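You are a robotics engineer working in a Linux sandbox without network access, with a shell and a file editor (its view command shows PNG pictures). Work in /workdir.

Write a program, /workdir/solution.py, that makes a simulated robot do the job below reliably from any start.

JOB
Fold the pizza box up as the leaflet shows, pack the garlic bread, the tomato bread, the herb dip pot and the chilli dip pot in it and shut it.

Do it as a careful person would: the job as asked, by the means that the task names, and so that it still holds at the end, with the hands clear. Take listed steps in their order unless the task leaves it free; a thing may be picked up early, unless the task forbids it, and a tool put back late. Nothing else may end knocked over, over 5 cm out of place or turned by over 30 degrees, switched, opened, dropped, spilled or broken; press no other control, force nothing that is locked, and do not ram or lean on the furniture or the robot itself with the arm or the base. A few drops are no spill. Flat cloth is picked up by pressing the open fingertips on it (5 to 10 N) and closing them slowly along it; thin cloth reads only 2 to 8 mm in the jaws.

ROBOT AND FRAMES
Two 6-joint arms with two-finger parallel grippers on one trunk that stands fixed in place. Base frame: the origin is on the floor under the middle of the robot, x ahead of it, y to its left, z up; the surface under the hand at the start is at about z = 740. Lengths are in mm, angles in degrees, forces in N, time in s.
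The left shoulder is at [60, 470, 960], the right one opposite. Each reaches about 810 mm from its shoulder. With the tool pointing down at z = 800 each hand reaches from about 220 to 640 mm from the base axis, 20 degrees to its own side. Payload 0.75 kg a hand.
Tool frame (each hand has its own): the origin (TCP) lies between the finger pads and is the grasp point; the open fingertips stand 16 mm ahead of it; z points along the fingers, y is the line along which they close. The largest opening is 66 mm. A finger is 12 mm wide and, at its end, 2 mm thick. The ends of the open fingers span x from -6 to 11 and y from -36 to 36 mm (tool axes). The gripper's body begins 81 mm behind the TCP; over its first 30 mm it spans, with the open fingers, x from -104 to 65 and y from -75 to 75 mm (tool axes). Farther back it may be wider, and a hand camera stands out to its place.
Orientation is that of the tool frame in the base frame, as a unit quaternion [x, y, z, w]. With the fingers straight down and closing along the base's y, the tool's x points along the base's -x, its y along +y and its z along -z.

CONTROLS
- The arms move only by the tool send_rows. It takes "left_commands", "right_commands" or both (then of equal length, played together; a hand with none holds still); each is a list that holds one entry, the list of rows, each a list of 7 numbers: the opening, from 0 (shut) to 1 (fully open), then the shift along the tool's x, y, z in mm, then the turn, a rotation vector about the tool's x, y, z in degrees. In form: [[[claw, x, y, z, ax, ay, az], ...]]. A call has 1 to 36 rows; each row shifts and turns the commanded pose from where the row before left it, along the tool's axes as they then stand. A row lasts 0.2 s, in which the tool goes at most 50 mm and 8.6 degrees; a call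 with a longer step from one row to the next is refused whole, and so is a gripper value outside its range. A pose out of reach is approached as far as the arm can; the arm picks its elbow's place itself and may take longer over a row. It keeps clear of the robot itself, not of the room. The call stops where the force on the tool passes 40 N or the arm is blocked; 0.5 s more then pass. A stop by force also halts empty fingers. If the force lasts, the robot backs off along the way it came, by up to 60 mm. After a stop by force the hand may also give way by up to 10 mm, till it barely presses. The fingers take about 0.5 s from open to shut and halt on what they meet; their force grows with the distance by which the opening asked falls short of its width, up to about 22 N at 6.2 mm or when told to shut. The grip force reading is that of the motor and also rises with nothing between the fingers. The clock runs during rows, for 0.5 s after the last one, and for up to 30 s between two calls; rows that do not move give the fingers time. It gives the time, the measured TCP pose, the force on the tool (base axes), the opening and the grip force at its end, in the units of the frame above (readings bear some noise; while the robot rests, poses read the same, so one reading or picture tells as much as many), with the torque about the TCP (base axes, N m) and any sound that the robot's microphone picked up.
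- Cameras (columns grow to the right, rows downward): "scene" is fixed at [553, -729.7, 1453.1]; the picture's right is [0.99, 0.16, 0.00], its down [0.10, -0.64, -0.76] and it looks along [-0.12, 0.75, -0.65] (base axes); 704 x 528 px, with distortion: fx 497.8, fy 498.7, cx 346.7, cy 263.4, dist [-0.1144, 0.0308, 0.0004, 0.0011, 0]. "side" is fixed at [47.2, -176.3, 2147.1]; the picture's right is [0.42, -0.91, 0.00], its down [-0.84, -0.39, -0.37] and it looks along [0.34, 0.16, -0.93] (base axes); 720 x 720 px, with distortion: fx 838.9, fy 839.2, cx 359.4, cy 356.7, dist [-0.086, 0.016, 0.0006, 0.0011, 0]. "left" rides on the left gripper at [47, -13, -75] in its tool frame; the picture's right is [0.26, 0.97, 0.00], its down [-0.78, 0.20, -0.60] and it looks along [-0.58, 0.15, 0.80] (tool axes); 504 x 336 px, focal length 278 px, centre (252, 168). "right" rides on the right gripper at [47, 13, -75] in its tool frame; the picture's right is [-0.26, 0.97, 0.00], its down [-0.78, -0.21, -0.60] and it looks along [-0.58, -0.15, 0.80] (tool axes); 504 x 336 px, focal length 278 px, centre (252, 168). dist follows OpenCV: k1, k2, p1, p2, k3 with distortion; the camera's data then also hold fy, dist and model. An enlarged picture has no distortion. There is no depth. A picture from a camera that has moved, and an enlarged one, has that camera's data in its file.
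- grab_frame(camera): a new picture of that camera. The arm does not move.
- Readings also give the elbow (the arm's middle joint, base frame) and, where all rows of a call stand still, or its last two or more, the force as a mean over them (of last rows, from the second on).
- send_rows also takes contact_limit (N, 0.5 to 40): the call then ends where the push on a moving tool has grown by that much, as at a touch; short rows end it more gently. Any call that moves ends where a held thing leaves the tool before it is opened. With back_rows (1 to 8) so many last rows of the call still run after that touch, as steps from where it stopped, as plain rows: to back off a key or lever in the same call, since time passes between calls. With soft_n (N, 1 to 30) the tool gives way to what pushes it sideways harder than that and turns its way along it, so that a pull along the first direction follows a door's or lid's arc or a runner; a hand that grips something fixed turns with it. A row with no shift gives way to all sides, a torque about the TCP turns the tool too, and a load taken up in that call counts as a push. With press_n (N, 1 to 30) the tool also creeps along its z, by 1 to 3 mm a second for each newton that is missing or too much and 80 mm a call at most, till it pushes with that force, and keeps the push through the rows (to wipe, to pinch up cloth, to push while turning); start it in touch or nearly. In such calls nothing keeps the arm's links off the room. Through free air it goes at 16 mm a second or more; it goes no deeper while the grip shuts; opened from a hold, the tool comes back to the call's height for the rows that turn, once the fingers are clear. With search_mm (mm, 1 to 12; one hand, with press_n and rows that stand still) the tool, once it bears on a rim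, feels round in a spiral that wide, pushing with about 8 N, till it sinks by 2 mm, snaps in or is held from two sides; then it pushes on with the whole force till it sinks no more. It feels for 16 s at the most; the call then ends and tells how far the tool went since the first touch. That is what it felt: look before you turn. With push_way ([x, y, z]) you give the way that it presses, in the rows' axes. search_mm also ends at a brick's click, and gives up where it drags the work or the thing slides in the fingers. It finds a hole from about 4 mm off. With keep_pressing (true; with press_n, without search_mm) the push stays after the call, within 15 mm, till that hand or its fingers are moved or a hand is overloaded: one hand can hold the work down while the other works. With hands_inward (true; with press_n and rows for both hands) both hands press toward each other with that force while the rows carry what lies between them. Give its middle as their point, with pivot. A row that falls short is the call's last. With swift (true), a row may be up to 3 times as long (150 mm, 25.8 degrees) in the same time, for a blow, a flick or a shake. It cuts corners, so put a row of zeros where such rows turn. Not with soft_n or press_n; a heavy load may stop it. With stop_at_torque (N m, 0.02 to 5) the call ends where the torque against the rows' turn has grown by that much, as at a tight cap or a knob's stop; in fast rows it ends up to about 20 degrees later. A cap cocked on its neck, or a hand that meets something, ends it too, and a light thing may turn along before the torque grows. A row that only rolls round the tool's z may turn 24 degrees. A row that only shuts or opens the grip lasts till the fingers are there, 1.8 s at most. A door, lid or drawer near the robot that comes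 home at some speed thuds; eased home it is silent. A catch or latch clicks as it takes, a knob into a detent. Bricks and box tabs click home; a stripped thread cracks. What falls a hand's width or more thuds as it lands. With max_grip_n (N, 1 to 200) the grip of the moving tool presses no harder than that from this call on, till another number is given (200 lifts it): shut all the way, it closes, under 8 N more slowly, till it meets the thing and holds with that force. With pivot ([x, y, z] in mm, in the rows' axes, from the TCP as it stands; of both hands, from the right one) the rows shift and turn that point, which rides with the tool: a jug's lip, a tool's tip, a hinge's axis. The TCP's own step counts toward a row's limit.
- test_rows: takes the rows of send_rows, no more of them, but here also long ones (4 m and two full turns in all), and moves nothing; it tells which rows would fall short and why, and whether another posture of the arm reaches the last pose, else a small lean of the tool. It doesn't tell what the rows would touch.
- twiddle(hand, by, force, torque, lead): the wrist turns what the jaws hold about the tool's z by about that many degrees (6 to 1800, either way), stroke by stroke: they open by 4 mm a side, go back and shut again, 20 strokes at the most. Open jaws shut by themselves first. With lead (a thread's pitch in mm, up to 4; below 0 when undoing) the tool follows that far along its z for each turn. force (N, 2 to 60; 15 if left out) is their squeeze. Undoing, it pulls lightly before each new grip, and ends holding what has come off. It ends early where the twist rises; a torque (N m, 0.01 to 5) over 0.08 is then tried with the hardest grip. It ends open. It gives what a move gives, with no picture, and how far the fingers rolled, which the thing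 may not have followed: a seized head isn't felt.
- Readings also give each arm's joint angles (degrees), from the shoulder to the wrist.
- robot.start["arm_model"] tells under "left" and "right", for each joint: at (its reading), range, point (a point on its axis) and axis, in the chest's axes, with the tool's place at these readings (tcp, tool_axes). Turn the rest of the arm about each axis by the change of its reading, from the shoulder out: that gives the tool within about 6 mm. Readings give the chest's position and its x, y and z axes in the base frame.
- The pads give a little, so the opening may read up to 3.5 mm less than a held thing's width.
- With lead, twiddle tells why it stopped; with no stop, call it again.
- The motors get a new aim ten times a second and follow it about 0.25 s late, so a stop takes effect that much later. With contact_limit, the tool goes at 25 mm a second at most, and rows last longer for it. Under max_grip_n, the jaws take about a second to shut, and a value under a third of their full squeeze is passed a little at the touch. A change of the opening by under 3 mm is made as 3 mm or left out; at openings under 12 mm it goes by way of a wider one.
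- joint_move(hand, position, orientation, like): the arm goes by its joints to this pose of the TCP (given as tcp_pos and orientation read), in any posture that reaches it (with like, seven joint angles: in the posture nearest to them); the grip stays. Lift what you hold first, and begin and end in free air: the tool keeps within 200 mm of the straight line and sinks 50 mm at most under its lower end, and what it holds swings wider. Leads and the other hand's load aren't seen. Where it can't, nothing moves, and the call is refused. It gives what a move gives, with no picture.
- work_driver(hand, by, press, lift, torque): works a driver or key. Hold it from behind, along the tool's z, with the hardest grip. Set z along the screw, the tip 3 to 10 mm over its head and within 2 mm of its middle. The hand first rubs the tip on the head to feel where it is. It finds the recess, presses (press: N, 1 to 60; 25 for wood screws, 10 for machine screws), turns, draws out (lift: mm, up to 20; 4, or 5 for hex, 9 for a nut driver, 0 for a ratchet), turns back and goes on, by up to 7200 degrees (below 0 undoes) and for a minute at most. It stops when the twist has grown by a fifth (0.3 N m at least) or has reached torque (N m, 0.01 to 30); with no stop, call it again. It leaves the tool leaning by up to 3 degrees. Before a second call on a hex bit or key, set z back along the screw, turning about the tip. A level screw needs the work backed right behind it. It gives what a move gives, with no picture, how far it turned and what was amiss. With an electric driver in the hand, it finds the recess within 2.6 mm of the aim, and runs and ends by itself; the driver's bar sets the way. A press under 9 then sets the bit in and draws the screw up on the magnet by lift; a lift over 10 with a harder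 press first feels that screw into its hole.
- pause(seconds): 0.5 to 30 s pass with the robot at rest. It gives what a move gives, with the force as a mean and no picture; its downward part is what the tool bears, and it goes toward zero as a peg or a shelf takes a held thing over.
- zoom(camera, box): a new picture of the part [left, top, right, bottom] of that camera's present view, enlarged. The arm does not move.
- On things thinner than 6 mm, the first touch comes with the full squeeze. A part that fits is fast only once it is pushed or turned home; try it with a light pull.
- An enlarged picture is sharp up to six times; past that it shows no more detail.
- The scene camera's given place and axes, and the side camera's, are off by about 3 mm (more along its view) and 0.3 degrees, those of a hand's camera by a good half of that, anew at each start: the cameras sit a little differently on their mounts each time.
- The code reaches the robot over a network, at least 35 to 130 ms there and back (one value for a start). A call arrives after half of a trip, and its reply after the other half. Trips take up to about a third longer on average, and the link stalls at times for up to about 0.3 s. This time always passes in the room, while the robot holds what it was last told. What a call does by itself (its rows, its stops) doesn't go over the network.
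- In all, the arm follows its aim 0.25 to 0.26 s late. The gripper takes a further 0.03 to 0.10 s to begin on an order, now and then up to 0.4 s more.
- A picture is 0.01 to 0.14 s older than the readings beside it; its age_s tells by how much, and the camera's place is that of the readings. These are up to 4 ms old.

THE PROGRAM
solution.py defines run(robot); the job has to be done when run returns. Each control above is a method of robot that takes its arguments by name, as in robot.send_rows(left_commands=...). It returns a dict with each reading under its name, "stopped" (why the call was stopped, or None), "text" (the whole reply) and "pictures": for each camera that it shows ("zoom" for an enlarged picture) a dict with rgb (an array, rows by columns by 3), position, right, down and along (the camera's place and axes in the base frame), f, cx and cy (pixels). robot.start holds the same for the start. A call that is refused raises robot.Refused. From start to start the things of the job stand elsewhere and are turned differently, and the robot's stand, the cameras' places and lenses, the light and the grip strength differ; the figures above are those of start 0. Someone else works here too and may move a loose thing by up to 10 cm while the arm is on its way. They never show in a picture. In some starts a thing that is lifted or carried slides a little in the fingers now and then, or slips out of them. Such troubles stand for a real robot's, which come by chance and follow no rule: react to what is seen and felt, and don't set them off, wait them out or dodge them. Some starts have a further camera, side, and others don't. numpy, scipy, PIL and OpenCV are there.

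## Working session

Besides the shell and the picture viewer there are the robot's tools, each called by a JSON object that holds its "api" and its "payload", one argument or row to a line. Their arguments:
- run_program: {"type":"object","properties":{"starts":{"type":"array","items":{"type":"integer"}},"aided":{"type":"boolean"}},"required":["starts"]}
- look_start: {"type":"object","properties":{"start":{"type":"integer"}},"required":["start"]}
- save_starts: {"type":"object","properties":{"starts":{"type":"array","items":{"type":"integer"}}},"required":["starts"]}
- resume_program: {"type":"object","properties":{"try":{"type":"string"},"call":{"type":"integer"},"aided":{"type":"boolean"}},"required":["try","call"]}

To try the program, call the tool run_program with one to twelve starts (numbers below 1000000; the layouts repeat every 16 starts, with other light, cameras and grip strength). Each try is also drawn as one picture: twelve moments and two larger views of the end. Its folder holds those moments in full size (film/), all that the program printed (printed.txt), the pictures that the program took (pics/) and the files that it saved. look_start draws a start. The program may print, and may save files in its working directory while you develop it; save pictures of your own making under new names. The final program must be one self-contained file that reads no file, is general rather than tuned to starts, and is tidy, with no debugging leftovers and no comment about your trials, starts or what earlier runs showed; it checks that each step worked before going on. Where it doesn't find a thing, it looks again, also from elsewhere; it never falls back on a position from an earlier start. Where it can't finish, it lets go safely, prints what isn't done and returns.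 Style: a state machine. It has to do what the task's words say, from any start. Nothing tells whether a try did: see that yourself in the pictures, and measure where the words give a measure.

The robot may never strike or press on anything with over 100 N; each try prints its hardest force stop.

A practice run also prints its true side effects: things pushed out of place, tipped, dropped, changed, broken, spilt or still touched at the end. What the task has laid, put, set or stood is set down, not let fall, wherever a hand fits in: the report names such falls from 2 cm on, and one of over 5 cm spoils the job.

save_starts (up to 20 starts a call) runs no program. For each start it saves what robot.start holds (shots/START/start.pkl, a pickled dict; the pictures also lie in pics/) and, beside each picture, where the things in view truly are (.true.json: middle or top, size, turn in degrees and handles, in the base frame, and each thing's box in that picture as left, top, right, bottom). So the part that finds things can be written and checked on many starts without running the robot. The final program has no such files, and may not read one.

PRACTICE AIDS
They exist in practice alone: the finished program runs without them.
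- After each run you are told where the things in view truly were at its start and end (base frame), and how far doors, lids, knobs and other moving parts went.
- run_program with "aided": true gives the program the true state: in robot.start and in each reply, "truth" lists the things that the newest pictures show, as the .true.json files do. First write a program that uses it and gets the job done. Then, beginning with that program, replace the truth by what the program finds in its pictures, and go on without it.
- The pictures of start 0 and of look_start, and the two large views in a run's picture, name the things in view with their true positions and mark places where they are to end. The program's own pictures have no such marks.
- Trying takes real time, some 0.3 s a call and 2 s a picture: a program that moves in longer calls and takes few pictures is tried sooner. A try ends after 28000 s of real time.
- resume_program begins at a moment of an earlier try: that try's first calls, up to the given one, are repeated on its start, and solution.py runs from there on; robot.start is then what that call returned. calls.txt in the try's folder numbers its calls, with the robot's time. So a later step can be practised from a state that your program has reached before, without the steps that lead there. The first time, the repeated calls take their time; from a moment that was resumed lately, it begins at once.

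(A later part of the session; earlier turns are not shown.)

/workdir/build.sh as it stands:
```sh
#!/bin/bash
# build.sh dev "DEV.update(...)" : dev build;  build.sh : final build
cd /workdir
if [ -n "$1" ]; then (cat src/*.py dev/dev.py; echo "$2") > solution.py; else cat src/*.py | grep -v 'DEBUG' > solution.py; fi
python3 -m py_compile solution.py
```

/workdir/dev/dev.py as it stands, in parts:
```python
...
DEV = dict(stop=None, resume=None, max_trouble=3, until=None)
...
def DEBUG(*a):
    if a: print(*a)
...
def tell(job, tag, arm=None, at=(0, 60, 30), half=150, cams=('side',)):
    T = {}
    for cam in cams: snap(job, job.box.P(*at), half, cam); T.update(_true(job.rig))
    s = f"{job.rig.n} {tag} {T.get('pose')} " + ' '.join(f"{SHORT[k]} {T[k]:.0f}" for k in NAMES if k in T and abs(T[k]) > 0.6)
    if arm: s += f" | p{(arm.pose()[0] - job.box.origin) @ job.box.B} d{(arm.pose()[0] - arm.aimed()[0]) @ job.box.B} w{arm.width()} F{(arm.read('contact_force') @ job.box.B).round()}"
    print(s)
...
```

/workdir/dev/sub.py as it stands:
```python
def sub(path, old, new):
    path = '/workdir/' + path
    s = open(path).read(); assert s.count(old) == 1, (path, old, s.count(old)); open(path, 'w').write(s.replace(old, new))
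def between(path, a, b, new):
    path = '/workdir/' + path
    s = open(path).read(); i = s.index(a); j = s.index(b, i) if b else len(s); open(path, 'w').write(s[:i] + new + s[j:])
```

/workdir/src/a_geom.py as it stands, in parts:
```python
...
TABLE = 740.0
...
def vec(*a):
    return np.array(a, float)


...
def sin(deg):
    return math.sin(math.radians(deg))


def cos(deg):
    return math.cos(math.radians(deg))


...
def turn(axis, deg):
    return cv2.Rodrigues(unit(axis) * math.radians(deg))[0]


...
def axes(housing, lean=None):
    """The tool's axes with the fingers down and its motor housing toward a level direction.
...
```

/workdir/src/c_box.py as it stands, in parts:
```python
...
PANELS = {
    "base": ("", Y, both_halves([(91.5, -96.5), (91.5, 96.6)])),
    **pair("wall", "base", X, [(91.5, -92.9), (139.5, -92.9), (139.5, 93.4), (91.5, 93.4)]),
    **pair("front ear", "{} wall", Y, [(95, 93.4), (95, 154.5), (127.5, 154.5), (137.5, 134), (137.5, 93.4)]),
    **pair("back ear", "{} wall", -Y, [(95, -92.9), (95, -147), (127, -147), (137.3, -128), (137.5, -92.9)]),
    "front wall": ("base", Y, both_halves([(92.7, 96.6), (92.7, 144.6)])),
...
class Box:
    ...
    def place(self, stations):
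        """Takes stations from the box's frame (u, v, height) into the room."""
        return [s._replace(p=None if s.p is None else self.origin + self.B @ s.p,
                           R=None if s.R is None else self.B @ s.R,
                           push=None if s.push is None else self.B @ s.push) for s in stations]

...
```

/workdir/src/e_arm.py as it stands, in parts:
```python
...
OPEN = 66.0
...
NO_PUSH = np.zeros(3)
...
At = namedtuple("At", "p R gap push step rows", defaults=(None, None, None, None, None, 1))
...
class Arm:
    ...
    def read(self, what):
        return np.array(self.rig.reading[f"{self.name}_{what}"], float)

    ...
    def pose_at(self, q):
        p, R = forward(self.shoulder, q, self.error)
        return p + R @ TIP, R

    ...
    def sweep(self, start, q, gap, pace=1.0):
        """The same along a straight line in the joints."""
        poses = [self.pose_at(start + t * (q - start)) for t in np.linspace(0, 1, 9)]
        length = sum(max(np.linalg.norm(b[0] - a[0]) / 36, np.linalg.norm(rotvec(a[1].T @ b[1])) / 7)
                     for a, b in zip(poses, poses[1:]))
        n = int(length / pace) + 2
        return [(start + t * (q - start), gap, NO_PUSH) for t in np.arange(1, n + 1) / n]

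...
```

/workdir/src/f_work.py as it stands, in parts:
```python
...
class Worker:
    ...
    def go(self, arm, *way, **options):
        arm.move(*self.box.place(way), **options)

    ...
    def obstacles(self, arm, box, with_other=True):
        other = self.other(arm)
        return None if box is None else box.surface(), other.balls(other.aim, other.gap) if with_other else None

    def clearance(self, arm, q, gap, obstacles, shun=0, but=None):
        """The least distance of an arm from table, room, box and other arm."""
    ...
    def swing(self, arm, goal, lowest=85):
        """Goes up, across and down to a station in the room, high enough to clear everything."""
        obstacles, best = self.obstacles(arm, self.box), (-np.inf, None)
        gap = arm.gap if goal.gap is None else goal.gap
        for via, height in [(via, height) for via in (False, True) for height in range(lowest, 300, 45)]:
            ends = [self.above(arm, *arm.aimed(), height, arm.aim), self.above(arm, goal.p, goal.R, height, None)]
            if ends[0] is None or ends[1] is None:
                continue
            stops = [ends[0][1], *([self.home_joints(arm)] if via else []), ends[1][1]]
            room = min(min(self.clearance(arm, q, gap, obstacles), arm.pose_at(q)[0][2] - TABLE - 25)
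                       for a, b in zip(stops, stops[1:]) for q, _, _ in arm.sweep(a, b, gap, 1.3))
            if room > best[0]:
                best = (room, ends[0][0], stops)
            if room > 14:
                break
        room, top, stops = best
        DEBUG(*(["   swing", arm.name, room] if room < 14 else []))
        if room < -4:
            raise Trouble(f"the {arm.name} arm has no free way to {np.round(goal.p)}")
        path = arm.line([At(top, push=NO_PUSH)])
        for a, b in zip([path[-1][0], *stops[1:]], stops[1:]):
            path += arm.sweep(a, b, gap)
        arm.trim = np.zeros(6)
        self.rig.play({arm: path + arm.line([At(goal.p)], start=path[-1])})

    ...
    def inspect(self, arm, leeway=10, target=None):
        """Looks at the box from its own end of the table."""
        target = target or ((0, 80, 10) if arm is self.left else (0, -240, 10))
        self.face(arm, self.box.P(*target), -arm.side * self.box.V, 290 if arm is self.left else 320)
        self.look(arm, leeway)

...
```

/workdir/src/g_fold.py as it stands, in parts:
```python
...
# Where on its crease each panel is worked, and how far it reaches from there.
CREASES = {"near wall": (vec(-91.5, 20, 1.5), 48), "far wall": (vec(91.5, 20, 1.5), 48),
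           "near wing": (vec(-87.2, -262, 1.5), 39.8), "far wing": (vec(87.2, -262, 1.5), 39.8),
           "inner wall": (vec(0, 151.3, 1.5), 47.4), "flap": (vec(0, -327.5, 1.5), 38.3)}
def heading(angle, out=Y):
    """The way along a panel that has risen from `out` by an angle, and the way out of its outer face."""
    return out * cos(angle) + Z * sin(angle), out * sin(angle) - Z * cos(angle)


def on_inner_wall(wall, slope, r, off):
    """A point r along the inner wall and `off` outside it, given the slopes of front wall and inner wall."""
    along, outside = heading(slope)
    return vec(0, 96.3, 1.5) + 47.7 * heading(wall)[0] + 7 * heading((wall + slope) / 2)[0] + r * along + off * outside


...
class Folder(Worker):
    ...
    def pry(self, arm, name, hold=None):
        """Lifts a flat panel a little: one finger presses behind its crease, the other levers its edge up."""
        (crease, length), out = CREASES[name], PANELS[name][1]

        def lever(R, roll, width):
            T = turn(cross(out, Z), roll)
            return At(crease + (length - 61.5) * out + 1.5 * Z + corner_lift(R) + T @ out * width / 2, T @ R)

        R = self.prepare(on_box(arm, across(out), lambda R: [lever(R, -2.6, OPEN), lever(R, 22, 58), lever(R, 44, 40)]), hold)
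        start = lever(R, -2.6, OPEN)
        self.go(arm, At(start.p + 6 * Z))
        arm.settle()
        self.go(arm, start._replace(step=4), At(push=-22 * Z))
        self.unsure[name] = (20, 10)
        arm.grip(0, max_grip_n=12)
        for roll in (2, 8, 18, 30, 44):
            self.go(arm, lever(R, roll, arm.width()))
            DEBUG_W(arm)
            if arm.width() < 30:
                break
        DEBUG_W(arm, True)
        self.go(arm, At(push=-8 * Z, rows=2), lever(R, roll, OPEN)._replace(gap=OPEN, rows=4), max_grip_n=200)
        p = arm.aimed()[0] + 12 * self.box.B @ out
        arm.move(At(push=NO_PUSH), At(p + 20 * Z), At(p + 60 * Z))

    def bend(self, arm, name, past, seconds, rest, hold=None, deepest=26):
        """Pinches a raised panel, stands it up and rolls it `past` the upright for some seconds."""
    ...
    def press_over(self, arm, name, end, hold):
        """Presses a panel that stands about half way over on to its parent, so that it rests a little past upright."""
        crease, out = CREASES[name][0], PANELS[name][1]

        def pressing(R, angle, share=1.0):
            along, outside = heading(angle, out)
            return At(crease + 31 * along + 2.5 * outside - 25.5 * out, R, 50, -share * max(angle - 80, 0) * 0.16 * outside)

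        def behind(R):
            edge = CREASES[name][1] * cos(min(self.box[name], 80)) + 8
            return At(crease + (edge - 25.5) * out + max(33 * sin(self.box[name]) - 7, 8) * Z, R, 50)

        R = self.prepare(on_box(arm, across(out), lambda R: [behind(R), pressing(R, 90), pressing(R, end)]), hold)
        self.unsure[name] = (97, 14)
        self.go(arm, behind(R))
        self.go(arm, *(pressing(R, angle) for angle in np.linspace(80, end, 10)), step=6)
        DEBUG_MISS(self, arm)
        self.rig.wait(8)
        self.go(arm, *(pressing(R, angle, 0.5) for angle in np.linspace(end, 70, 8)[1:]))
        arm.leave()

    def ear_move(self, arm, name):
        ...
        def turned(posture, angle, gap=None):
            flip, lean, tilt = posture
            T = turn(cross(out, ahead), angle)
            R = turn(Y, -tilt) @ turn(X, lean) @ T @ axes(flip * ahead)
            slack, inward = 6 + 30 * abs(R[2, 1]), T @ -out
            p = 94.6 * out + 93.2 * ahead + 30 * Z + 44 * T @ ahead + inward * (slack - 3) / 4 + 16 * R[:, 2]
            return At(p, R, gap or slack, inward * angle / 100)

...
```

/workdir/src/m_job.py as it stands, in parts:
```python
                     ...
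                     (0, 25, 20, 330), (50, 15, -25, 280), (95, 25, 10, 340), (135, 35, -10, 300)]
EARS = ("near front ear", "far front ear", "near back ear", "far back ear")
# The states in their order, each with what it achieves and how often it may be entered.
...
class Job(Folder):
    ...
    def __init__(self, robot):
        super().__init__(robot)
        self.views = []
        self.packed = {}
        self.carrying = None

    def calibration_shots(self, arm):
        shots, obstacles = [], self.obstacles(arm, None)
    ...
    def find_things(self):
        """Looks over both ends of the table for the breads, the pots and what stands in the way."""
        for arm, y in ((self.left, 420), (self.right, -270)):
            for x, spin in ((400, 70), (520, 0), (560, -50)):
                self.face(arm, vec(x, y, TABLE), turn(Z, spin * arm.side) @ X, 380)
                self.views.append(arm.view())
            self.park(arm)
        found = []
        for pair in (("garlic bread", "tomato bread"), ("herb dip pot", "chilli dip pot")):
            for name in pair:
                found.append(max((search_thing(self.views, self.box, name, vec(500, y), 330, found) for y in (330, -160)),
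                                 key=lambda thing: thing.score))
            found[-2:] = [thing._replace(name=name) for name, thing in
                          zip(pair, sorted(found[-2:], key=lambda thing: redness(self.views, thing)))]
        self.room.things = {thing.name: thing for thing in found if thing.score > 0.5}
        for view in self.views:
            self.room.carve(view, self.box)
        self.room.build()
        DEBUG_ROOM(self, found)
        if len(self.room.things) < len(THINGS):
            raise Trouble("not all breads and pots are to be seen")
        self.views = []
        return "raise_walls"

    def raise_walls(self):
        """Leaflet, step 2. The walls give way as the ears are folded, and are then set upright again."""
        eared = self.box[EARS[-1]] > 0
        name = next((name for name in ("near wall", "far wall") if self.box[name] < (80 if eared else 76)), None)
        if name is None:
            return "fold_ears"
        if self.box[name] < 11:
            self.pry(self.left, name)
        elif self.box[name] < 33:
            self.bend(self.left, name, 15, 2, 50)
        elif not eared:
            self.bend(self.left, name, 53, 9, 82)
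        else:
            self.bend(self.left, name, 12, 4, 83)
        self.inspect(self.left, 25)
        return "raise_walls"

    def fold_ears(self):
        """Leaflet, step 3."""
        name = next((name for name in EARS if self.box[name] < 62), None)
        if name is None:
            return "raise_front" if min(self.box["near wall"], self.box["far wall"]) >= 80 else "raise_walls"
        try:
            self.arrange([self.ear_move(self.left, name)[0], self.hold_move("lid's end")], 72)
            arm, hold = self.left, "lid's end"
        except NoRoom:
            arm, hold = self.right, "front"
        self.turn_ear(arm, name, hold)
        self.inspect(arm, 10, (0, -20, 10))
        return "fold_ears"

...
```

```bash
cd /workdir; cat > exp/x2.py <<'EOF'
def pushing(R, wall, slope, gap=None, force=0, r=33, clear=0):
    if slope <= 105:
        tip = on_inner_wall(wall, slope, 47.7, 1.5) + vec(0, 9 + clear, -12)
    else:
        slack = 4 * max(sin(slope), 0) + 3 * np.clip((230 - slope) / 40, 0, 1)
        tip = on_inner_wall(wall, slope, r, 2.5) + (slack + clear) * Y
    gap = gap or min(OPEN, (98.5 + 25 * cos(wall) - tip[1]) / cos(15))
    return At(tip + heading(-15)[0] * gap / 2, turn(X, -15) @ R, gap, -force * heading(slope)[1])
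def exp(self):
    arm = self.left; R = axes(X)
    first = pushing(R, self.box['front wall'], 74, 50, 0, 33, 10)
    self.swing(arm, self.box.place([first._replace(p=first.p + 50 * Z)])[0]); self.go(arm, first)
    self.go(arm, *[pushing(R, *st) for st in [(49, 74, 50), (65, 85, 50, 1), (75, 105, 50, 1), (85, 120, 60, 2), (88, 135, 66, 2, 28)]], step=6)
    for st in [(88, 150, 66, 4, 22), (88, 165, 66, 7, 18), (88, 180, 66, 10, 16), (88, 195, 66, 12, 16), (88, 195, 66, 3, 34), (88, 210, None, 5, 38), (88, 225, None, 5, 40), (88, 238, None, 5, 40)]:
        self.go(arm, pushing(R, *st), step=6); tell(self, st, arm)
    self.go(arm, At(vec(0, 80, 11), R, 38, NO_PUSH, rows=4)); tell(self, 'low', arm)
    self.go(arm, At(vec(0, 90, 11), R, 0, rows=6), At(rows=3)); tell(self, 'squeeze', arm)
    self.go(arm, At(vec(0, 92, 11), push=8 * Y + 5 * Z, rows=4), At(rows=3)); tell(self, 'push', arm)
    self.go(arm, At(vec(0, 92, 11), push=-10 * Z, rows=4), At(rows=3)); tell(self, 'down', arm)
    self.go(arm, At(vec(0, 93, 11), push=NO_PUSH, gap=16, rows=4), At(rows=3)); tell(self, '16', arm)
DEV.update(exp=exp, resume=('068_start0', 288))
EOF
./build.sh dev "$(cat exp/x2.py)"
```

```text
(no output)
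```

{"api": "resume_program", "payload": {
  "try": "068_start0",
  "call": 288,
  "aided": true
}}

```text
start 0: the program ran to its end; ended at 689 s after 29 calls; force stops 0; side effects: pizza is still touched; pizza front is still touched; pizza roll is still touched; pizza inner is still touched; picture: runs/070_start0/film.png
truly, at the start (base frame, mm): pizza box middle [421.0, 93.0, 741.0], turned 170.0 degrees; garlic bread middle [545.0, 350.0, 750.0], turned -57.0 degrees; pizza box inside top [421.0, 91.0, 743.0], turned 170.0 degrees; tomato bread middle [670.0, 433.0, 750.0], turned -63.0 degrees; herb dip pot middle [491.0, -306.0, 751.0], turned -114.0 degrees; chilli dip pot middle [623.0, -308.0, 751.0], turned -76.0 degrees; pizza box right front ear middle [328.0, 233.0, 741.0], turned to -0.0 degrees (shut 90.0, open 0.0); pizza box front wall middle [441.0, 212.0, 741.0], turned to -0.0 degrees (shut 90.0, open 0.0); pizza box wall top middle [446.0, 239.0, 741.0], turned to -0.0 degrees (shut 90.0, open 0.0); pizza box inner wall middle [450.0, 265.0, 741.0], turned to 0.0 degrees (shut 90.0, open 0.0); pizza box right side middle [307.0, 112.0, 741.0], turned to 0.0 degrees (shut 90.0, open 0.0); pizza box lid middle [382.0, -140.0, 741.0], turned to 0.0 degrees (shut 90.0, open 0.0); pizza box right lid wing middle [277.0, -126.0, 741.0], turned to 0.0 degrees (shut 90.0, open 0.0); pizza box back wall middle [401.0, -26.0, 741.0], turned to -0.0 degrees (shut 90.0, open 0.0); pizza box right back ear middle [287.0, -7.0, 741.0], turned to 0.0 degrees (shut 90.0, open 0.0); pizza box lid flap middle [364.0, -250.0, 741.0], turned to 0.0 degrees (shut 90.0, open 0.0)
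truly, at the end (base frame, mm): pizza box middle [378.0, 100.0, 741.0], turned -179.0 degrees; garlic bread middle [545.0, 350.0, 750.0], turned -57.0 degrees; pizza box inside top [378.0, 98.0, 743.0], turned -179.0 degrees; tomato bread middle [670.0, 433.0, 750.0], turned -63.0 degrees; herb dip pot middle [491.0, -306.0, 751.0], turned -114.0 degrees; chilli dip pot middle [623.0, -308.0, 751.0], turned -76.0 degrees; pizza box front wall middle [376.0, 201.0, 765.0], turned to 78.8 degrees (shut 90.0, open 0.0); pizza box wall top middle [376.0, 206.0, 792.0], turned to 6.3 degrees (shut 90.0, open 0.0); pizza box inner wall middle [376.0, 198.0, 817.0], turned to 25.9 degrees (shut 90.0, open 0.0); pizza box back wall middle [381.0, -21.0, 741.0], turned to 0.1 degrees (shut 90.0, open 0.0); pizza box left front ear middle [442.0, 195.0, 769.0], turned to 88.6 degrees (shut 90.0, open 0.0); pizza box right front ear middle [311.0, 193.0, 769.0], turned to 88.6 degrees (shut 90.0, open 0.0); pizza box right back ear middle [312.0, 4.0, 769.0], turned to 85.6 degrees (shut 90.0, open 0.0); pizza box left back ear middle [448.0, 7.0, 769.0], turned to 88.3 degrees (shut 90.0, open 0.0); pizza box right side middle [283.0, 98.0, 765.0], turned to 82.1 degrees (shut 90.0, open 0.0); pizza box left side middle [473.0, 102.0, 765.0], turned to 82.4 degrees (shut 90.0, open 0.0)
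truly, parts that move: pizza box right front ear turns from 90 (shut) to 0 (open) degrees: -0 at the start, -0 to 96.4 on the way, 88.6 at the end; pizza box front wall turns from 90 (shut) to 0 (open) degrees: -0 at the start, -0 to 91.2 on the way, 78.8 at the end; pizza box wall top turns from 90 (shut) to 0 (open) degrees: -0 at the start, -0 to 32.3 on the way, 6.3 at the end; pizza box inner wall turns from 90 (shut) to 0 (open) degrees: 0 at the start, 0 to 109.1 on the way, 25.9 at the end; pizza box right side turns from 90 (shut) to 0 (open) degrees: 0 at the start, 0 to 84.7 on the way, 82.1 at the end; pizza box lid turns from 90 (shut) to 0 (open) degrees: 0 at the start, -0.1 to 0 on the way, -0.1 at the end; pizza box right lid wing turns from 90 (shut) to 0 (open) degrees: 0 at the start, 0 to 0 on the way, 0 at the end; pizza box back wall turns from 90 (shut) to 0 (open) degrees: -0 at the start, -0 to 0.1 on the way, 0.1 at the end
HALT
```

```bash
cd /workdir; cat $(ls -d runs/* | tail -1)/log.txt | sed 's/nBE.. *fBE.../ /; s/nBE .. fBE ..//'
```

```text
293 (88, 150, 66, 4, 22) [378. 100.   1.] nW 82 fW 79 nFE 93 fFE 93  FW 91 WT 17 IW 29 | p[  0.3 113.8  63.4] d[0.3 0.2 3.5] w65.8 F[ 1. -0.  6.]
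295 (88, 165, 66, 7, 18) [378. 100.   1.] nW 82 fW 79 nFE 96 fFE 94  FW 91 WT 24 IW 37 | p[ -0.4 112.   56.2] d[-0.4 -0.9  2.9] w66.1 F[-0.  0. 11.]
297 (88, 180, 66, 10, 16) [378. 100.   1.] nW 82 fW 79 nFE 90 fFE 91  FW 88 WT 31 IW 57 | p[ -0.7 111.5  49.1] d[-0.7 -0.4  0.9] w66.1 F[-0. -1. 10.]
299 (88, 195, 66, 12, 16) [378. 100.   1.] nW 82 fW 80 nFE 90 fFE 89  FW 88 WT 27 IW 76 | p[ -0.5 112.7  44.9] d[-0.5  1.8  1.7] w66.1 F[-0. -1. 14.]
301 (88, 195, 66, 3, 34) [378. 100.   1.] nW 82 fW 82 nFE 94 fFE 93  FW 91 WT 27 IW 82 | p[  1.  101.2  39.5] d[1.  7.7 0.9] w65.5 F[-3.  5.  8.]
303 (88, 210, None, 5, 38) [378. 100.   1.] nW 83 fW 83 nFE 92 fFE 92  FW 91 WT 26 IW 97 | p[ 0.5 84.2 31.1] d[0.5 4.8 0.6] w42.0 F[-1.  2.  9.]
305 (88, 225, None, 5, 40) [378. 100.   1.] nW 84 fW 84 nFE 92 fFE 92  FW 91 WT 27 IW 102 | p[ 1.9 81.5 24.8] d[1.9 0.9 4.4] w39.8 F[-1. -0. 13.]
307 (88, 238, None, 5, 40) [378. 100.   1.] nW 85 fW 85 nFE 90 fFE 90  FW 89 WT 32 IW 109 | p[ 2.2 84.5 18.9] d[2.2 0.9 4.5] w33.6 F[-1. -0. 14.]
309 low [378. 100.   1.] nW 82 fW 82 nFE 88 fFE 88  FW 82 WT 13 IW 59 | p[ 1.  83.9  9.9] d[ 1.   3.9 -1.1] w38.1 F[-5.  5.  2.]
311 squeeze [378. 100.   1.] nW 82 fW 82 nFE 88 fFE 88  FW 84 WT 1 IW 26 | p[ 1.1 98.6 13.1] d[1.1 8.6 2.1] w6.7 F[3. 2. 2.]
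313 push [378. 100.   1.] nW 82 fW 82 nFE 88 fFE 88  FW 84 WT 1 IW 20 | p[ 0.7 99.9 14.2] d[0.7 7.9 3.2] w3.1 F[ 3. -4. -0.]
315 down [378. 100.   1.] nW 82 fW 82 nFE 89 fFE 89  FW 85 IW 20 | p[ 1.  99.5 14. ] d[1.  7.5 3. ] w2.8 F[-4.  8. 23.]
317 16 [378. 100.   1.] nW 82 fW 82 nFE 89 fFE 89  FW 79 WT 6 IW 26 | p[ 1.3 97.3 10.7] d[ 1.3  4.3 -0.3] w16.2 F[-2.  2. -5.]
HALT
```

```bash
cd /workdir; python3 - <<'EOF'
exec(open('/workdir/dev/sub.py').read())
between('src/m_job.py', "    def raise_walls(self):", "    def fold_ears(self):", '''    def raise_walls(self):
        """Leaflet, step 2. The walls give way as the ears are folded, and are then set upright again."""
        eared = self.box[EARS[-1]] > 0
        name = next((name for name in WALLS if self.box[name] < 86 - 2 * self.tries[name, eared]), None)
        if name is None:
            return "raise_front" if eared else "fold_ears"
        if self.box[name] < 11:
            self.pry(self.left, name)
        elif self.box[name] < 42:
            self.bend(self.left, name, 15 if self.box[name] < 30 else 30, 2, 55)
        elif eared:
            self.tries[name, eared] += 1
            self.bend(self.left, name, 12, 4, 88)
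        else:
            self.press_over(self.left, name, 148 + 7 * self.tries[name, eared], "floor from behind")
            self.tries[name, eared] += 1
        self.inspect(self.left, 25)
        return "raise_walls"

''')
sub('src/m_job.py', '''            return "raise_front" if min(self.box["near wall"], self.box["far wall"]) >= 80 else "raise_walls"''', '''            return "raise_walls"''')
sub('src/m_job.py', "EARS = (", 'WALLS = ("near wall", "far wall")\nEARS = (')
sub('src/m_job.py', "        self.carrying = None\n", "        self.carrying = None\n        self.tries = Counter()\n")
sub('src/g_fold.py', "p = 94.6 * out + 93.2 * ahead", "p = (91.5 + 28.5 * cos(self.box[PANELS[name][0]])) * out + 93.2 * ahead")
sub('src/g_fold.py', "edge = CREASES[name][1] * cos(min(self.box[name], 80)) + 8\n            return At(crease + (edge - 25.5) * out + max(33 * sin(self.box[name]) - 7, 8) * Z, R, 50)",
 "edge = length * cos(min(self.box[name], 80)) + 8\n            return At(crease + (edge - 25.5) * out + max((length - 7) * sin(self.box[name]) - 7, 8) * Z, R, 50)")
sub('src/g_fold.py', "crease, out = CREASES[name][0], PANELS[name][1]\n\n        def pressing", "(crease, length), out = CREASES[name], PANELS[name][1]\n\n        def pressing")
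sub('src/g_fold.py', "return At(crease + 31 * along + 2.5", "return At(crease + (length - 9) * along + 2.5")
sub('src/g_fold.py', '''"near wall": (vec(-91.5, 20, 1.5), 48), "far wall": (vec(91.5, 20, 1.5), 48)''', '''"near wall": (vec(-91.5, 30, 1.5), 48), "far wall": (vec(91.5, 30, 1.5), 48)''')
EOF
cat > /tmp/x.py <<'EOF'
_i = DEBUG_START
def DEBUG_START(job):
    s = _i(job); job.tries = Counter(); return s
EOF
EXTRA=/tmp/x.py python3 dev/dry.py 065_start0 60 lock_front;  EXTRA=/tmp/x.py python3 dev/dry.py 064_start0 60 lock_front | tail -3
```

```text
== raise_walls @60 t=0 cpu=0 [424.1  94.5  -9.7]
slide [424.1  94.5  -9.7] to [395. 125.   0.]
   swing right 9.199241638183594
   swing left 8.477306365966797
== raise_walls @89 t=43 cpu=1 [395. 125.   0.]
   swing left -3.182098388671875
== raise_walls @100 t=64 cpu=1 [395. 125.   0.]
   swing left 4.432262420654297
== raise_walls @113 t=93 cpu=1 [395. 125.   0.]
   swing right 9.199241638183594
== raise_walls @130 t=116 cpu=1 [395. 125.   0.]
== raise_walls @141 t=137 cpu=1 [395. 125.   0.]
== raise_walls @154 t=166 cpu=1 [395. 125.   0.]
== fold_ears @154 t=166 cpu=1 [395. 125.   0.]
== fold_ears @168 t=197 cpu=1 [395. 125.   0.]
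== fold_ears @178 t=216 cpu=1 [395. 125.   0.]
slide [395. 125.   0.] to [375. 245.   0.]
   swing right 9.199241638183594
   swing left 4.780460357666016
== fold_ears @201 t=267 cpu=2 [375. 245.   0.]
== fold_ears @211 t=290 cpu=2 [375. 245.   0.]
== raise_walls @211 t=290 cpu=2 [375. 245.   0.]
== raise_front @211 t=290 cpu=2 [375. 245.   0.]
   swing right 9.199241638183594
== raise_front @228 t=316 cpu=2 [375. 245.   0.]
slide [375. 245.   0.] to [375. 110.   0.]
== raise_front @250 t=359 cpu=3 [375. 110.   0.]
== lock_front @250 t=359 cpu=3 [375. 110.   0.]
HALT
== raise_front @250 t=359 cpu=3 [375. 110.   0.]
== lock_front @250 t=359 cpu=3 [375. 110.   0.]
HALT
```

```bash
cd /workdir; python3 - <<'EOF'
exec(open('/workdir/dev/sub.py').read())
sub('src/f_work.py', '''            room = min(min(self.clearance(arm, q, gap, obstacles), arm.pose_at(q)[0][2] - TABLE - 25)
                       for a, b in zip(stops, stops[1:]) for q, _, _ in arm.sweep(a, b, gap, 1.3))
            if room > best[0]:
                best = (room, ends[0][0], stops)
            if room > 14:
                break
        room, top, stops = best
        DEBUG(*(["   swing", arm.name, room] if room < 14 else []))
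        if room < -4:
''', '''            way = stops[:1] + [q for a, b in zip(stops, stops[1:]) for q, _, _ in arm.sweep(a, b, gap, 1.3)]
            rooms = vec(*(min(self.clearance(arm, q, gap, obstacles), arm.pose_at(q)[0][2] - TABLE - 25) for q in way))
            steps = np.arange(len(way))
            lack = (np.minimum(np.minimum(rooms[0] + 3 * steps, rooms[-1] + 3 * steps[::-1]), 14) - rooms).max()
            if lack < best[0]:
                best = (lack, ends[0][0], stops)
            if lack < 1:
                break
        lack, top, stops = best
        DEBUG(*(["   swing", arm.name, "lacks", lack] if lack > 4 else []))
        if lack > 17:
''')
sub('src/f_work.py', "obstacles, best = self.obstacles(arm, self.box), (-np.inf, None)", "obstacles, best = self.obstacles(arm, self.box), (np.inf, None, None)")
EOF
EXTRA=/tmp/x.py python3 dev/dry.py 065_start0 60 lock_front | grep -v ==; ./build.sh dev "DEV.update(until='lock_front', max_trouble=1)"
```

```text
slide [424.1  94.5  -9.7] to [395. 125.   0.]
slide [395. 125.   0.] to [375. 245.   0.]
slide [375. 245.   0.] to [375. 110.   0.]
HALT
```

{"api": "run_program", "payload": {
  "starts": [0,3,6],
  "aided": true
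}}

```text
start 0: the program ran to its end; ended at 530 s after 250 calls; force stops 0; side effects: pizza lid is still touched; picture: runs/071_start0/film.png
truly, at the start (base frame, mm): pizza box middle [421.0, 93.0, 741.0], turned 170.0 degrees; garlic bread middle [545.0, 350.0, 750.0], turned -57.0 degrees; pizza box inside top [421.0, 91.0, 743.0], turned 170.0 degrees; tomato bread middle [670.0, 433.0, 750.0], turned -63.0 degrees; herb dip pot middle [491.0, -306.0, 751.0], turned -114.0 degrees; chilli dip pot middle [623.0, -308.0, 751.0], turned -76.0 degrees; pizza box right front ear middle [328.0, 233.0, 741.0], turned to -0.0 degrees (shut 90.0, open 0.0); pizza box front wall middle [441.0, 212.0, 741.0], turned to -0.0 degrees (shut 90.0, open 0.0); pizza box wall top middle [446.0, 239.0, 741.0], turned to -0.0 degrees (shut 90.0, open 0.0); pizza box inner wall middle [450.0, 265.0, 741.0], turned to 0.0 degrees (shut 90.0, open 0.0); pizza box right side middle [307.0, 112.0, 741.0], turned to 0.0 degrees (shut 90.0, open 0.0); pizza box lid middle [382.0, -140.0, 741.0], turned to 0.0 degrees (shut 90.0, open 0.0); pizza box right lid wing middle [277.0, -126.0, 741.0], turned to 0.0 degrees (shut 90.0, open 0.0); pizza box back wall middle [401.0, -26.0, 741.0], turned to -0.0 degrees (shut 90.0, open 0.0); pizza box right back ear middle [287.0, -7.0, 741.0], turned to 0.0 degrees (shut 90.0, open 0.0); pizza box lid flap middle [364.0, -250.0, 741.0], turned to 0.0 degrees (shut 90.0, open 0.0)
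truly, at the end (base frame, mm): pizza box middle [370.0, 134.0, 742.0], turned -178.0 degrees; garlic bread middle [545.0, 351.0, 750.0], turned -58.0 degrees; pizza box inside top [370.0, 132.0, 743.0], turned -178.0 degrees; tomato bread middle [670.0, 433.0, 750.0], turned -63.0 degrees; herb dip pot middle [491.0, -306.0, 751.0], turned -114.0 degrees; chilli dip pot middle [623.0, -308.0, 751.0], turned -76.0 degrees; pizza box lid flap middle [382.0, -213.0, 742.0], turned to 0.3 degrees (shut 90.0, open 0.0); pizza box right front ear middle [268.0, 253.0, 765.0], turned to -7.8 degrees (shut 90.0, open 0.0); pizza box lid middle [378.0, -102.0, 741.0], turned to -0.0 degrees (shut 90.0, open 0.0); pizza box left lid wing middle [484.0, -102.0, 742.0], turned to 0.4 degrees (shut 90.0, open 0.0); pizza box right lid wing middle [272.0, -109.0, 742.0], turned to 0.3 degrees (shut 90.0, open 0.0); pizza box wall top middle [365.0, 282.0, 742.0], turned to -0.1 degrees (shut 90.0, open 0.0); pizza box front wall middle [366.0, 254.0, 742.0], turned to 0.1 degrees (shut 90.0, open 0.0); pizza box inner wall middle [364.0, 309.0, 742.0], turned to -0.1 degrees (shut 90.0, open 0.0); pizza box right side middle [276.0, 131.0, 766.0], turned to 83.8 degrees (shut 90.0, open 0.0); pizza box back wall middle [374.0, 13.0, 741.0], turned to -0.0 degrees (shut 90.0, open 0.0)
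truly, parts that move: pizza box right front ear turns from 90 (shut) to 0 (open) degrees: -0 at the start, -21.5 to 0.1 on the way, -7.8 at the end; pizza box front wall turns from 90 (shut) to 0 (open) degrees: -0 at the start, -0 to 1 on the way, 0.1 at the end; pizza box wall top turns from 90 (shut) to 0 (open) degrees: -0 at the start, -0.1 to -0 on the way, -0.1 at the end; pizza box inner wall turns from 90 (shut) to 0 (open) degrees: 0 at the start, -0.1 to 0 on the way, -0.1 at the end; pizza box right side turns from 90 (shut) to 0 (open) degrees: 0 at the start, 0 to 143.9 on the way, 83.8 at the end; pizza box lid turns from 90 (shut) to 0 (open) degrees: 0 at the start, -0.2 to 0 on the way, -0 at the end; pizza box right lid wing turns from 90 (shut) to 0 (open) degrees: 0 at the start, 0 to 0.3 on the way, 0.3 at the end; pizza box back wall turns from 90 (shut) to 0 (open) degrees: -0 at the start, -0.3 to 0.2 on the way, -0 at the end
While folding the ears in: the box does not look as expected
While folding the ears in: the box does not look as expected
HALT

start 3: the program ran to its end; ended at 364 s after 174 calls; force stops 0; side effects: pizza lid is still touched; picture: runs/071_start3/film.png
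truly, at the start (base frame, mm): pizza box middle [485.0, 182.0, 741.0], turned -176.0 degrees; garlic bread middle [350.0, 481.0, 750.0], turned -114.0 degrees; pizza box inside top [486.0, 181.0, 743.0], turned -176.0 degrees; tomato bread middle [637.0, 473.0, 750.0], turned -93.0 degrees; herb dip pot middle [395.0, -296.0, 751.0], turned -83.0 degrees; chilli dip pot middle [642.0, -185.0, 751.0], turned -112.0 degrees; pizza box right lid wing middle [396.0, -64.0, 741.0], turned to 0.0 degrees (shut 90.0, open 0.0); pizza box right back ear middle [378.0, 54.0, 741.0], turned to 0.0 degrees (shut 90.0, open 0.0); pizza box lid middle [502.0, -54.0, 741.0], turned to 0.0 degrees (shut 90.0, open 0.0); pizza box lid flap middle [509.0, -164.0, 741.0], turned to 0.0 degrees (shut 90.0, open 0.0); pizza box back wall middle [494.0, 62.0, 741.0], turned to -0.0 degrees (shut 90.0, open 0.0); pizza box right front ear middle [362.0, 296.0, 741.0], turned to -0.0 degrees (shut 90.0, open 0.0); pizza box right side middle [370.0, 174.0, 741.0], turned to 0.0 degrees (shut 90.0, open 0.0); pizza box left lid wing middle [607.0, -49.0, 741.0], turned to 0.0 degrees (shut 90.0, open 0.0); pizza box front wall middle [477.0, 303.0, 741.0], turned to -0.0 degrees (shut 90.0, open 0.0); pizza box wall top middle [475.0, 330.0, 741.0], turned to -0.0 degrees (shut 90.0, open 0.0)
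truly, at the end (base frame, mm): pizza box middle [389.0, 148.0, 742.0], turned -174.0 degrees; garlic bread middle [350.0, 481.0, 750.0], turned -114.0 degrees; pizza box inside top [389.0, 147.0, 743.0], turned -174.0 degrees; tomato bread middle [637.0, 473.0, 750.0], turned -93.0 degrees; herb dip pot middle [395.0, -296.0, 751.0], turned -83.0 degrees; chilli dip pot middle [642.0, -185.0, 751.0], turned -112.0 degrees; pizza box lid flap middle [428.0, -197.0, 741.0], turned to 0.2 degrees (shut 90.0, open 0.0); pizza box right front ear middle [277.0, 258.0, 765.0], turned to -12.5 degrees (shut 90.0, open 0.0); pizza box lid middle [416.0, -86.0, 741.0], turned to -0.0 degrees (shut 90.0, open 0.0); pizza box left lid wing middle [521.0, -78.0, 742.0], turned to 0.3 degrees (shut 90.0, open 0.0); pizza box wall top middle [373.0, 296.0, 742.0], turned to -0.1 degrees (shut 90.0, open 0.0); pizza box right lid wing middle [311.0, -101.0, 742.0], turned to 0.2 degrees (shut 90.0, open 0.0); pizza box front wall middle [376.0, 268.0, 742.0], turned to 0.4 degrees (shut 90.0, open 0.0); pizza box inner wall middle [370.0, 322.0, 742.0], turned to -0.1 degrees (shut 90.0, open 0.0); pizza box right side middle [297.0, 138.0, 766.0], turned to 86.0 degrees (shut 90.0, open 0.0); pizza box back wall middle [403.0, 28.0, 741.0], turned to -0.0 degrees (shut 90.0, open 0.0)
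truly, parts that move: pizza box right lid wing turns from 90 (shut) to 0 (open) degrees: 0 at the start, 0 to 0.2 on the way, 0.2 at the end; pizza box right back ear turns from 90 (shut) to 0 (open) degrees: 0 at the start, -28.3 to 0 on the way, -12.6 at the end; pizza box lid turns from 90 (shut) to 0 (open) degrees: 0 at the start, -0.2 to 0.1 on the way, -0 at the end; pizza box lid flap turns from 90 (shut) to 0 (open) degrees: 0 at the start, 0 to 0.2 on the way, 0.2 at the end; pizza box back wall turns from 90 (shut) to 0 (open) degrees: -0 at the start, -0.4 to 0.2 on the way, -0 at the end; pizza box right front ear turns from 90 (shut) to 0 (open) degrees: -0 at the start, -28.3 to 0.1 on the way, -12.5 at the end; pizza box right side turns from 90 (shut) to 0 (open) degrees: 0 at the start, 0 to 146.9 on the way, 86 at the end; pizza box left lid wing turns from 90 (shut) to 0 (open) degrees: 0 at the start, 0 to 0.3 on the way, 0.3 at the end
While raising the side walls: the move was stopped: stopped in row 2 (left hand): the held thing left the tool; the commanded pose is now the measured one
While folding the ears in: the box does not look as expected
HALT

start 6: the program ran to its end; ended at 548 s after 254 calls; force stops 1, the hardest at 40 N; side effects: pizza lid is still touched; picture: runs/071_start6/film.png
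truly, at the start (base frame, mm): pizza box middle [474.0, 84.0, 741.0], turned 155.0 degrees; garlic bread middle [414.0, 384.0, 750.0], turned -88.0 degrees; pizza box inside top [474.0, 83.0, 743.0], turned 155.0 degrees; tomato bread middle [621.0, 368.0, 750.0], turned -78.0 degrees; herb dip pot middle [651.0, -157.0, 751.0], turned -111.0 degrees; chilli dip pot middle [659.0, -254.0, 751.0], turned -135.0 degrees; pizza box right front ear middle [420.0, 244.0, 741.0], turned to -0.0 degrees (shut 90.0, open 0.0); pizza box wall top middle [536.0, 219.0, 741.0], turned to -0.0 degrees (shut 90.0, open 0.0); pump plunger middle [455.0, -548.0, 811.0], turned -90.0 degrees; pizza box inner wall middle [547.0, 244.0, 741.0], turned to 0.0 degrees (shut 90.0, open 0.0); pizza box front wall middle [525.0, 194.0, 741.0], turned to -0.0 degrees (shut 90.0, open 0.0); drip tray middle [410.0, -735.0, 749.0], turned -88.0 degrees; pizza box right side middle [369.0, 133.0, 741.0], turned to 0.0 degrees (shut 90.0, open 0.0); pump barrel middle [455.0, -492.0, 794.0], turned -90.0 degrees; pizza box left front ear middle [630.0, 147.0, 741.0], turned to -0.0 degrees (shut 90.0, open 0.0); pump plunger middle [455.0, -438.0, 811.0], turned -90.0 degrees
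truly, at the end (base frame, mm): pizza box middle [419.0, 110.0, 742.0], turned -178.0 degrees; garlic bread middle [414.0, 384.0, 750.0], turned -88.0 degrees; pizza box inside top [420.0, 108.0, 743.0], turned -178.0 degrees; tomato bread middle [621.0, 368.0, 750.0], turned -78.0 degrees; herb dip pot middle [651.0, -157.0, 751.0], turned -111.0 degrees; chilli dip pot middle [659.0, -254.0, 751.0], turned -135.0 degrees; pizza box lid flap middle [430.0, -237.0, 742.0], turned to 0.3 degrees (shut 90.0, open 0.0); pizza box right front ear middle [316.0, 228.0, 765.0], turned to -12.4 degrees (shut 90.0, open 0.0); pizza box lid middle [426.0, -127.0, 741.0], turned to -0.0 degrees (shut 90.0, open 0.0); pizza box right lid wing middle [321.0, -133.0, 742.0], turned to 0.7 degrees (shut 90.0, open 0.0); pizza box left lid wing middle [532.0, -127.0, 742.0], turned to 0.4 degrees (shut 90.0, open 0.0); pizza box wall top middle [415.0, 258.0, 742.0], turned to -0.1 degrees (shut 90.0, open 0.0); pizza box front wall middle [416.0, 230.0, 742.0], turned to 0.1 degrees (shut 90.0, open 0.0); pizza box inner wall middle [414.0, 285.0, 742.0], turned to -0.1 degrees (shut 90.0, open 0.0); pizza box right side middle [326.0, 107.0, 766.0], turned to 85.3 degrees (shut 90.0, open 0.0); pizza box back wall middle [423.0, -11.0, 741.0], turned to -0.0 degrees (shut 90.0, open 0.0)
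truly, parts that move: pizza box right front ear turns from 90 (shut) to 0 (open) degrees: -0 at the start, -27.9 to 0.1 on the way, -12.4 at the end; pizza box wall top turns from 90 (shut) to 0 (open) degrees: -0 at the start, -0.1 to -0 on the way, -0.1 at the end; pizza box inner wall turns from 90 (shut) to 0 (open) degrees: 0 at the start, -0.1 to 0 on the way, -0.1 at the end; pizza box front wall turns from 90 (shut) to 0 (open) degrees: -0 at the start, -0 to 1 on the way, 0.1 at the end; pizza box right side turns from 90 (shut) to 0 (open) degrees: 0 at the start, 0 to 146.7 on the way, 85.3 at the end; pizza box left front ear turns from 90 (shut) to 0 (open) degrees: -0 at the start, -19.1 to 0.2 on the way, -6.4 at the end; pizza box lid flap turns from 90 (shut) to 0 (open) degrees: 0 at the start, 0 to 0.4 on the way, 0.3 at the end; pizza box lid turns from 90 (shut) to 0 (open) degrees: 0 at the start, -0.2 to 0 on the way, -0 at the end
While raising the side walls: the move was stopped: stopped in row 2 (left hand): the force on the tool passed its limit at 40 N (the readings are from after the stop); the commanded pose is now the m
While folding the ears in: the box does not look as expected
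HALT
```

```bash
cd /workdir; for d in $(ls -d runs/* | tail -3); do echo $d; grep -v "^  look.*] *$" $d/log.txt | cut -c1-130 | tail -n +5 | sed 's/real=/r/' ; done
```

```text
runs/071_start0
== find_things @46 t=89 r52
edge 265.0 garl 548,352,31 s0.79; toma 676,436,26 s0.71; herb 492,-304,0 s0.85; chil 623,-304,0 s0.82;
== raise_walls @60 t=117 r77
slide [423.9  94.7  -9.6] to [395. 125.   0.]
   w 60.5 60.2 59.1 50.4 44.8 44.8
  look 92 l 0.96/204 [412.3 121.9  -1.8] err [3.3 1.9 0.2] nW 14/15
== raise_walls @92 t=188 r118
   w 8.7
  look 106 l 0.95/202 [440.4 123.8  -2.7] err [3.4 2.8 0.3] nW 36/34
== raise_walls @106 t=219 r136
slide [440.4 123.8  -2.7] to [395. 125.   0.]
   w 2.2
  look 125 l 0.97/202 [405.2 131.8   0.6] err [ 3.2  1.8 -0.4] nW 66/64
== raise_walls @125 t=260 r160
   miss [-1.6 -0.6  3.2] F [-7.7  5.2 14.8]
  look 138 l 0.91/158 [405.4 131.7   0.5] err [ 3.4  2.7 -0.5] nW 86/85
== raise_walls @138 t=300 r181
   w 56.6 56.3 55.4 52.1 17.4 17.4
  look 158 l 0.91/192 [400.2 134.4   2.2] err [3.2 2.4 0.2] fW 20
== raise_walls @158 t=335 r200
   w 9.0
  look 172 l 0.90/166 [363.4 131.2   5.3] err [3.4 2.2 0.3] fW 42/39
== raise_walls @172 t=367 r217
   w 2.2
  look 186 l 0.93/175 [351.4 134.7   6.1] err [3.4 2.7 0.1] fW 66/64
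== raise_walls @186 t=389 r230
slide [351.4 134.7   6.1] to [375. 140.   0.]
   miss [5.5 2.  0.2] F [11.1 -5.6  8.9]
  look 213 l 0.79/121 [366.6 137.4   3.1] err [3.6 2.4 0.1] fW 86/84
== raise_walls @213 t=455 r266
== fold_ears @213 t=455 r267
   posture left 5 0
While folding the ears in: the box does not look as expected
   at look < hover < prepare < turn_ear < fold_ears
  snap 221 trouble [363. 135.   3.] tip 0 FW 0 WT -0 IW -0 BW -0 lid -0 fWg 0 flap 0
== fold_ears @235 t=501 r289
slide [364.1 135.5   2.4] to [375. 140.   0.]
While folding the ears in: the box does not look as expected
   at look < hover < prepare < turn_ear < fold_ears
  snap 250 trouble [370. 134.   2.] tip 0 FW 0 WT -0 IW -0 BW -0 lid -0 fWg 0 flap 0
HALT
runs/071_start3
== find_things @46 t=88 r51
edge 265.0 garl 353,484,157 s0.82; toma 639,477,-4 s0.77; herb 396,-292,0 s0.93; chil 644,-182,0 s0.77;
== raise_walls @60 t=116 r76
   posture left 11 0
   w 60.2 59.8 58.4 56.0 51.1 51.1
  STOP 75 stopped in row 2 (left hand): the held thing left the tool; the commanded pose is now the measured one
While raising the side walls: the move was stopped: stopped in row 2 (left hand): the held thing left the tool; the commanded pose
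   at play < move < go < pry < raise_walls
  snap 79 trouble [481. 184.   4.] tip 0 fW 0 FW 0 WT -0 IW -0 BW -0
  look 89 * 0.98/594 [483.9 185.    3.6] err [ 1.9  2.  -0.4] nW 17
== raise_walls @89 t=168 r106
   w 2.1
  look 101 l 0.98/203 [499.8 186.2   1.7] err [ 2.8  2.2 -0.3] nW 57/56
== raise_walls @101 t=196 r122
slide [499.8 186.2   1.7] to [395. 140.   0.]
   miss [-2.3  0.7  1. ] F [-9.6  6.4 17.3]
  look 122 l 0.93/167 [400.9 147.3   5.2] err [2.9 2.3 0.2] nW 87/87 nFE 0/-13 nBE 0/-13
== raise_walls @122 t=251 r154
  look 126 l 0.97/73 [400.6 147.4   5.2] err [2.6 3.4 0.2] nFE 0/-13
   w 61.2 60.9 59.8 57.7 40.9 40.9
  look 142 l 0.93/199 [400.7 149.8   5.7] err [ 2.7  2.8 -0.3] fW 25 nFE 0/-13
== raise_walls @142 t=284 r174
  look 144 l 0.84/56 [399.5 149.5   5.4] err [ 1.5  2.5 -0.6] nFE 0/-13
   w 1.8
  look 153 l 0.91/186 [392.8 150.2   6. ] err [1.8 2.2 0. ] fW 58 nFE 0/-13
== raise_walls @153 t=310 r187
  look 158 l 0.90/57 [392.6 151.7   5.7] err [ 1.6  2.7 -0.3] nBE 0/-13
   miss [ 7.1  3.2 -1. ] F [10.5 -3.2 11.5]
  look 166 l 0.84/147 [391.8 151.3   6.3] err [2.8 3.3 0.3] fW 86/85 nFE 0/-12 nBE 0/-13
== raise_walls @166 t=349 r208
== fold_ears @166 t=349 r208
  look 172 l 0.47/14 [391.1 150.1   6.4] err [2.1 2.1 0.4] nFE 0/-12
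While folding the ears in: the box does not look as expected
   at look < hover < prepare < turn_ear < fold_ears
  snap 174 trouble [389. 148.   6.] tip 0 FW 0 WT -0 IW -0 BW -0 lid -0 fWg 0 flap 0
HALT
runs/071_start6
== find_things @46 t=89 r53
edge 325.0 garl 424,388,1 s0.76; toma 630,372,12 s0.75; herb 662,-154,0 s0.82; chil 668,-251,0 s0.81;
== raise_walls @60 t=118 r80
slide [483.8  86.2 -24.7] to [424.  95.   0.]
slide [457.1 101.4  -7.9] to [424.  95.   0.]
   posture left 10 0
   w 61.2 60.7 59.6 51.7 44.6 44.6
  look 104 l 0.95/205 [457.1  94.9  -6.5] err [10.1  0.9 -0.5] nW 14/15
== raise_walls @104 t=215 r139
   w 2.0
  look 115 l 0.98/207 [469.1  93.1  -7.8] err [10.1  1.1  0.2] nW 58/56
== raise_walls @115 t=245 r155
slide [469.1  93.1  -7.8] to [444.  95.   0.]
   miss [-2.1  0.3  2.1] F [-12.5   6.8  17.4]
  look 142 l 0.91/156 [463.3  98.8  -4.1] err [10.3  1.8 -0.1] nW 87/87 nFE 0/-12 nBE 0/-13
== raise_walls @142 t=319 r197
   posture left 8 19
  look 146 l 0.91/31 [462.6  98.7  -4.1] err [ 9.6  1.7 -0.1] nFE 0/-12 nBE 0/-13
  STOP 155 stopped in row 2 (left hand): the force on the tool passed its limit at 40 N (the readings are from after the stop); th
While raising the side walls: the move was stopped: stopped in row 2 (left hand): the force on the tool passed its limit at 40 N (
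   at play < move < go < pry < raise_walls
  snap 159 trouble [455.  98.  -4.] tip 0 fW 0 FW 0 WT -0 IW -0 BW 0
  look 169 * 0.87/610 [461.4  98.7  -3.5] err [10.4  1.7 -0.5] fW 0 nFE 0/-12 nBE 0/-13
== raise_walls @169 t=374 r226
slide [461.4  98.7  -3.5] to [424. 125.   0.]
  look 171 l 0.74/37 [462.   97.6  -3.4] err [11.   0.6 -0.4] nFE 0/-12 nBE 0/-13
  look 177 l 0.92/201 [425.3 127.3  -0.5] err [10.3  1.3 -0.5] nFE 0/-12
   posture left 11 0
  look 179 l 0.97/75 [425.1 126.5  -0.5] err [10.1  0.5 -0.5] nFE 0/-12 nBE 0/-13
   w 60.7 60.3 59.2 58.9 57.8 34.9 0.0 0.0
  look 195 l 0.92/199 [426.6 128.8  -0. ] err [10.6  0.8 -0. ] fW 7/8 nFE 0/-12
== raise_walls @195 t=422 r253
   posture left 11 0
  look 197 l 0.95/69 [426.6 128.3   0. ] err [10.6  0.3  0. ] nFE 0/-12 nBE 0/-12
   w 60.1 59.6 58.0 53.6 47.5 47.5
  look 213 l 0.91/182 [414.3 127.8   2.3] err [10.3  0.8  0.3] fW 19/20 nFE 0/-12
== raise_walls @213 t=450 r269
  look 215 l 0.79/57 [413.3 128.4   2.1] err [9.3 1.4 0.1] nFE 0/-12
   w 2.0
  look 225 l 0.92/174 [398.  128.    3.8] err [10.   1.  -0.2] fW 58/57 nFE 0/-12
== raise_walls @225 t=480 r284
slide [398.  128.    3.8] to [424. 110.   0.]
  look 227 l 0.90/45 [397.7 127.8   3.9] err [ 9.7  0.8 -0.1] nFE 0/-12 nBE 0/-12
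  look 233 l 0.92/193 [429.8 109.2   1.3] err [9.8 1.2 0.3] nFE 0/-12
  look 238 l 0.89/57 [431.2 109.1   1.2] err [11.2  1.1  0.2] nBE 0/-12
   miss [ 7.6  4.  -1.4] F [13.6 -5.2  8.5]
  look 246 l 0.80/129 [429.5 110.5   1.7] err [10.5  1.5 -0.3] fW 86/84 nFE 0/-12 nBE 0/-12
== raise_walls @246 t=532 r314
== fold_ears @246 t=532 r314
  look 252 l 0.27/8 [425.4 110.8   2.7] err [6.4 0.8 0.7] nFE 0/-12
While folding the ears in: the box does not look as expected
   at look < hover < prepare < turn_ear < fold_ears
  snap 254 trouble [419. 110.   2.] tip 0 FW 0 WT -0 IW -0 BW -0 lid -0 fWg 0 flap 0
HALT
```

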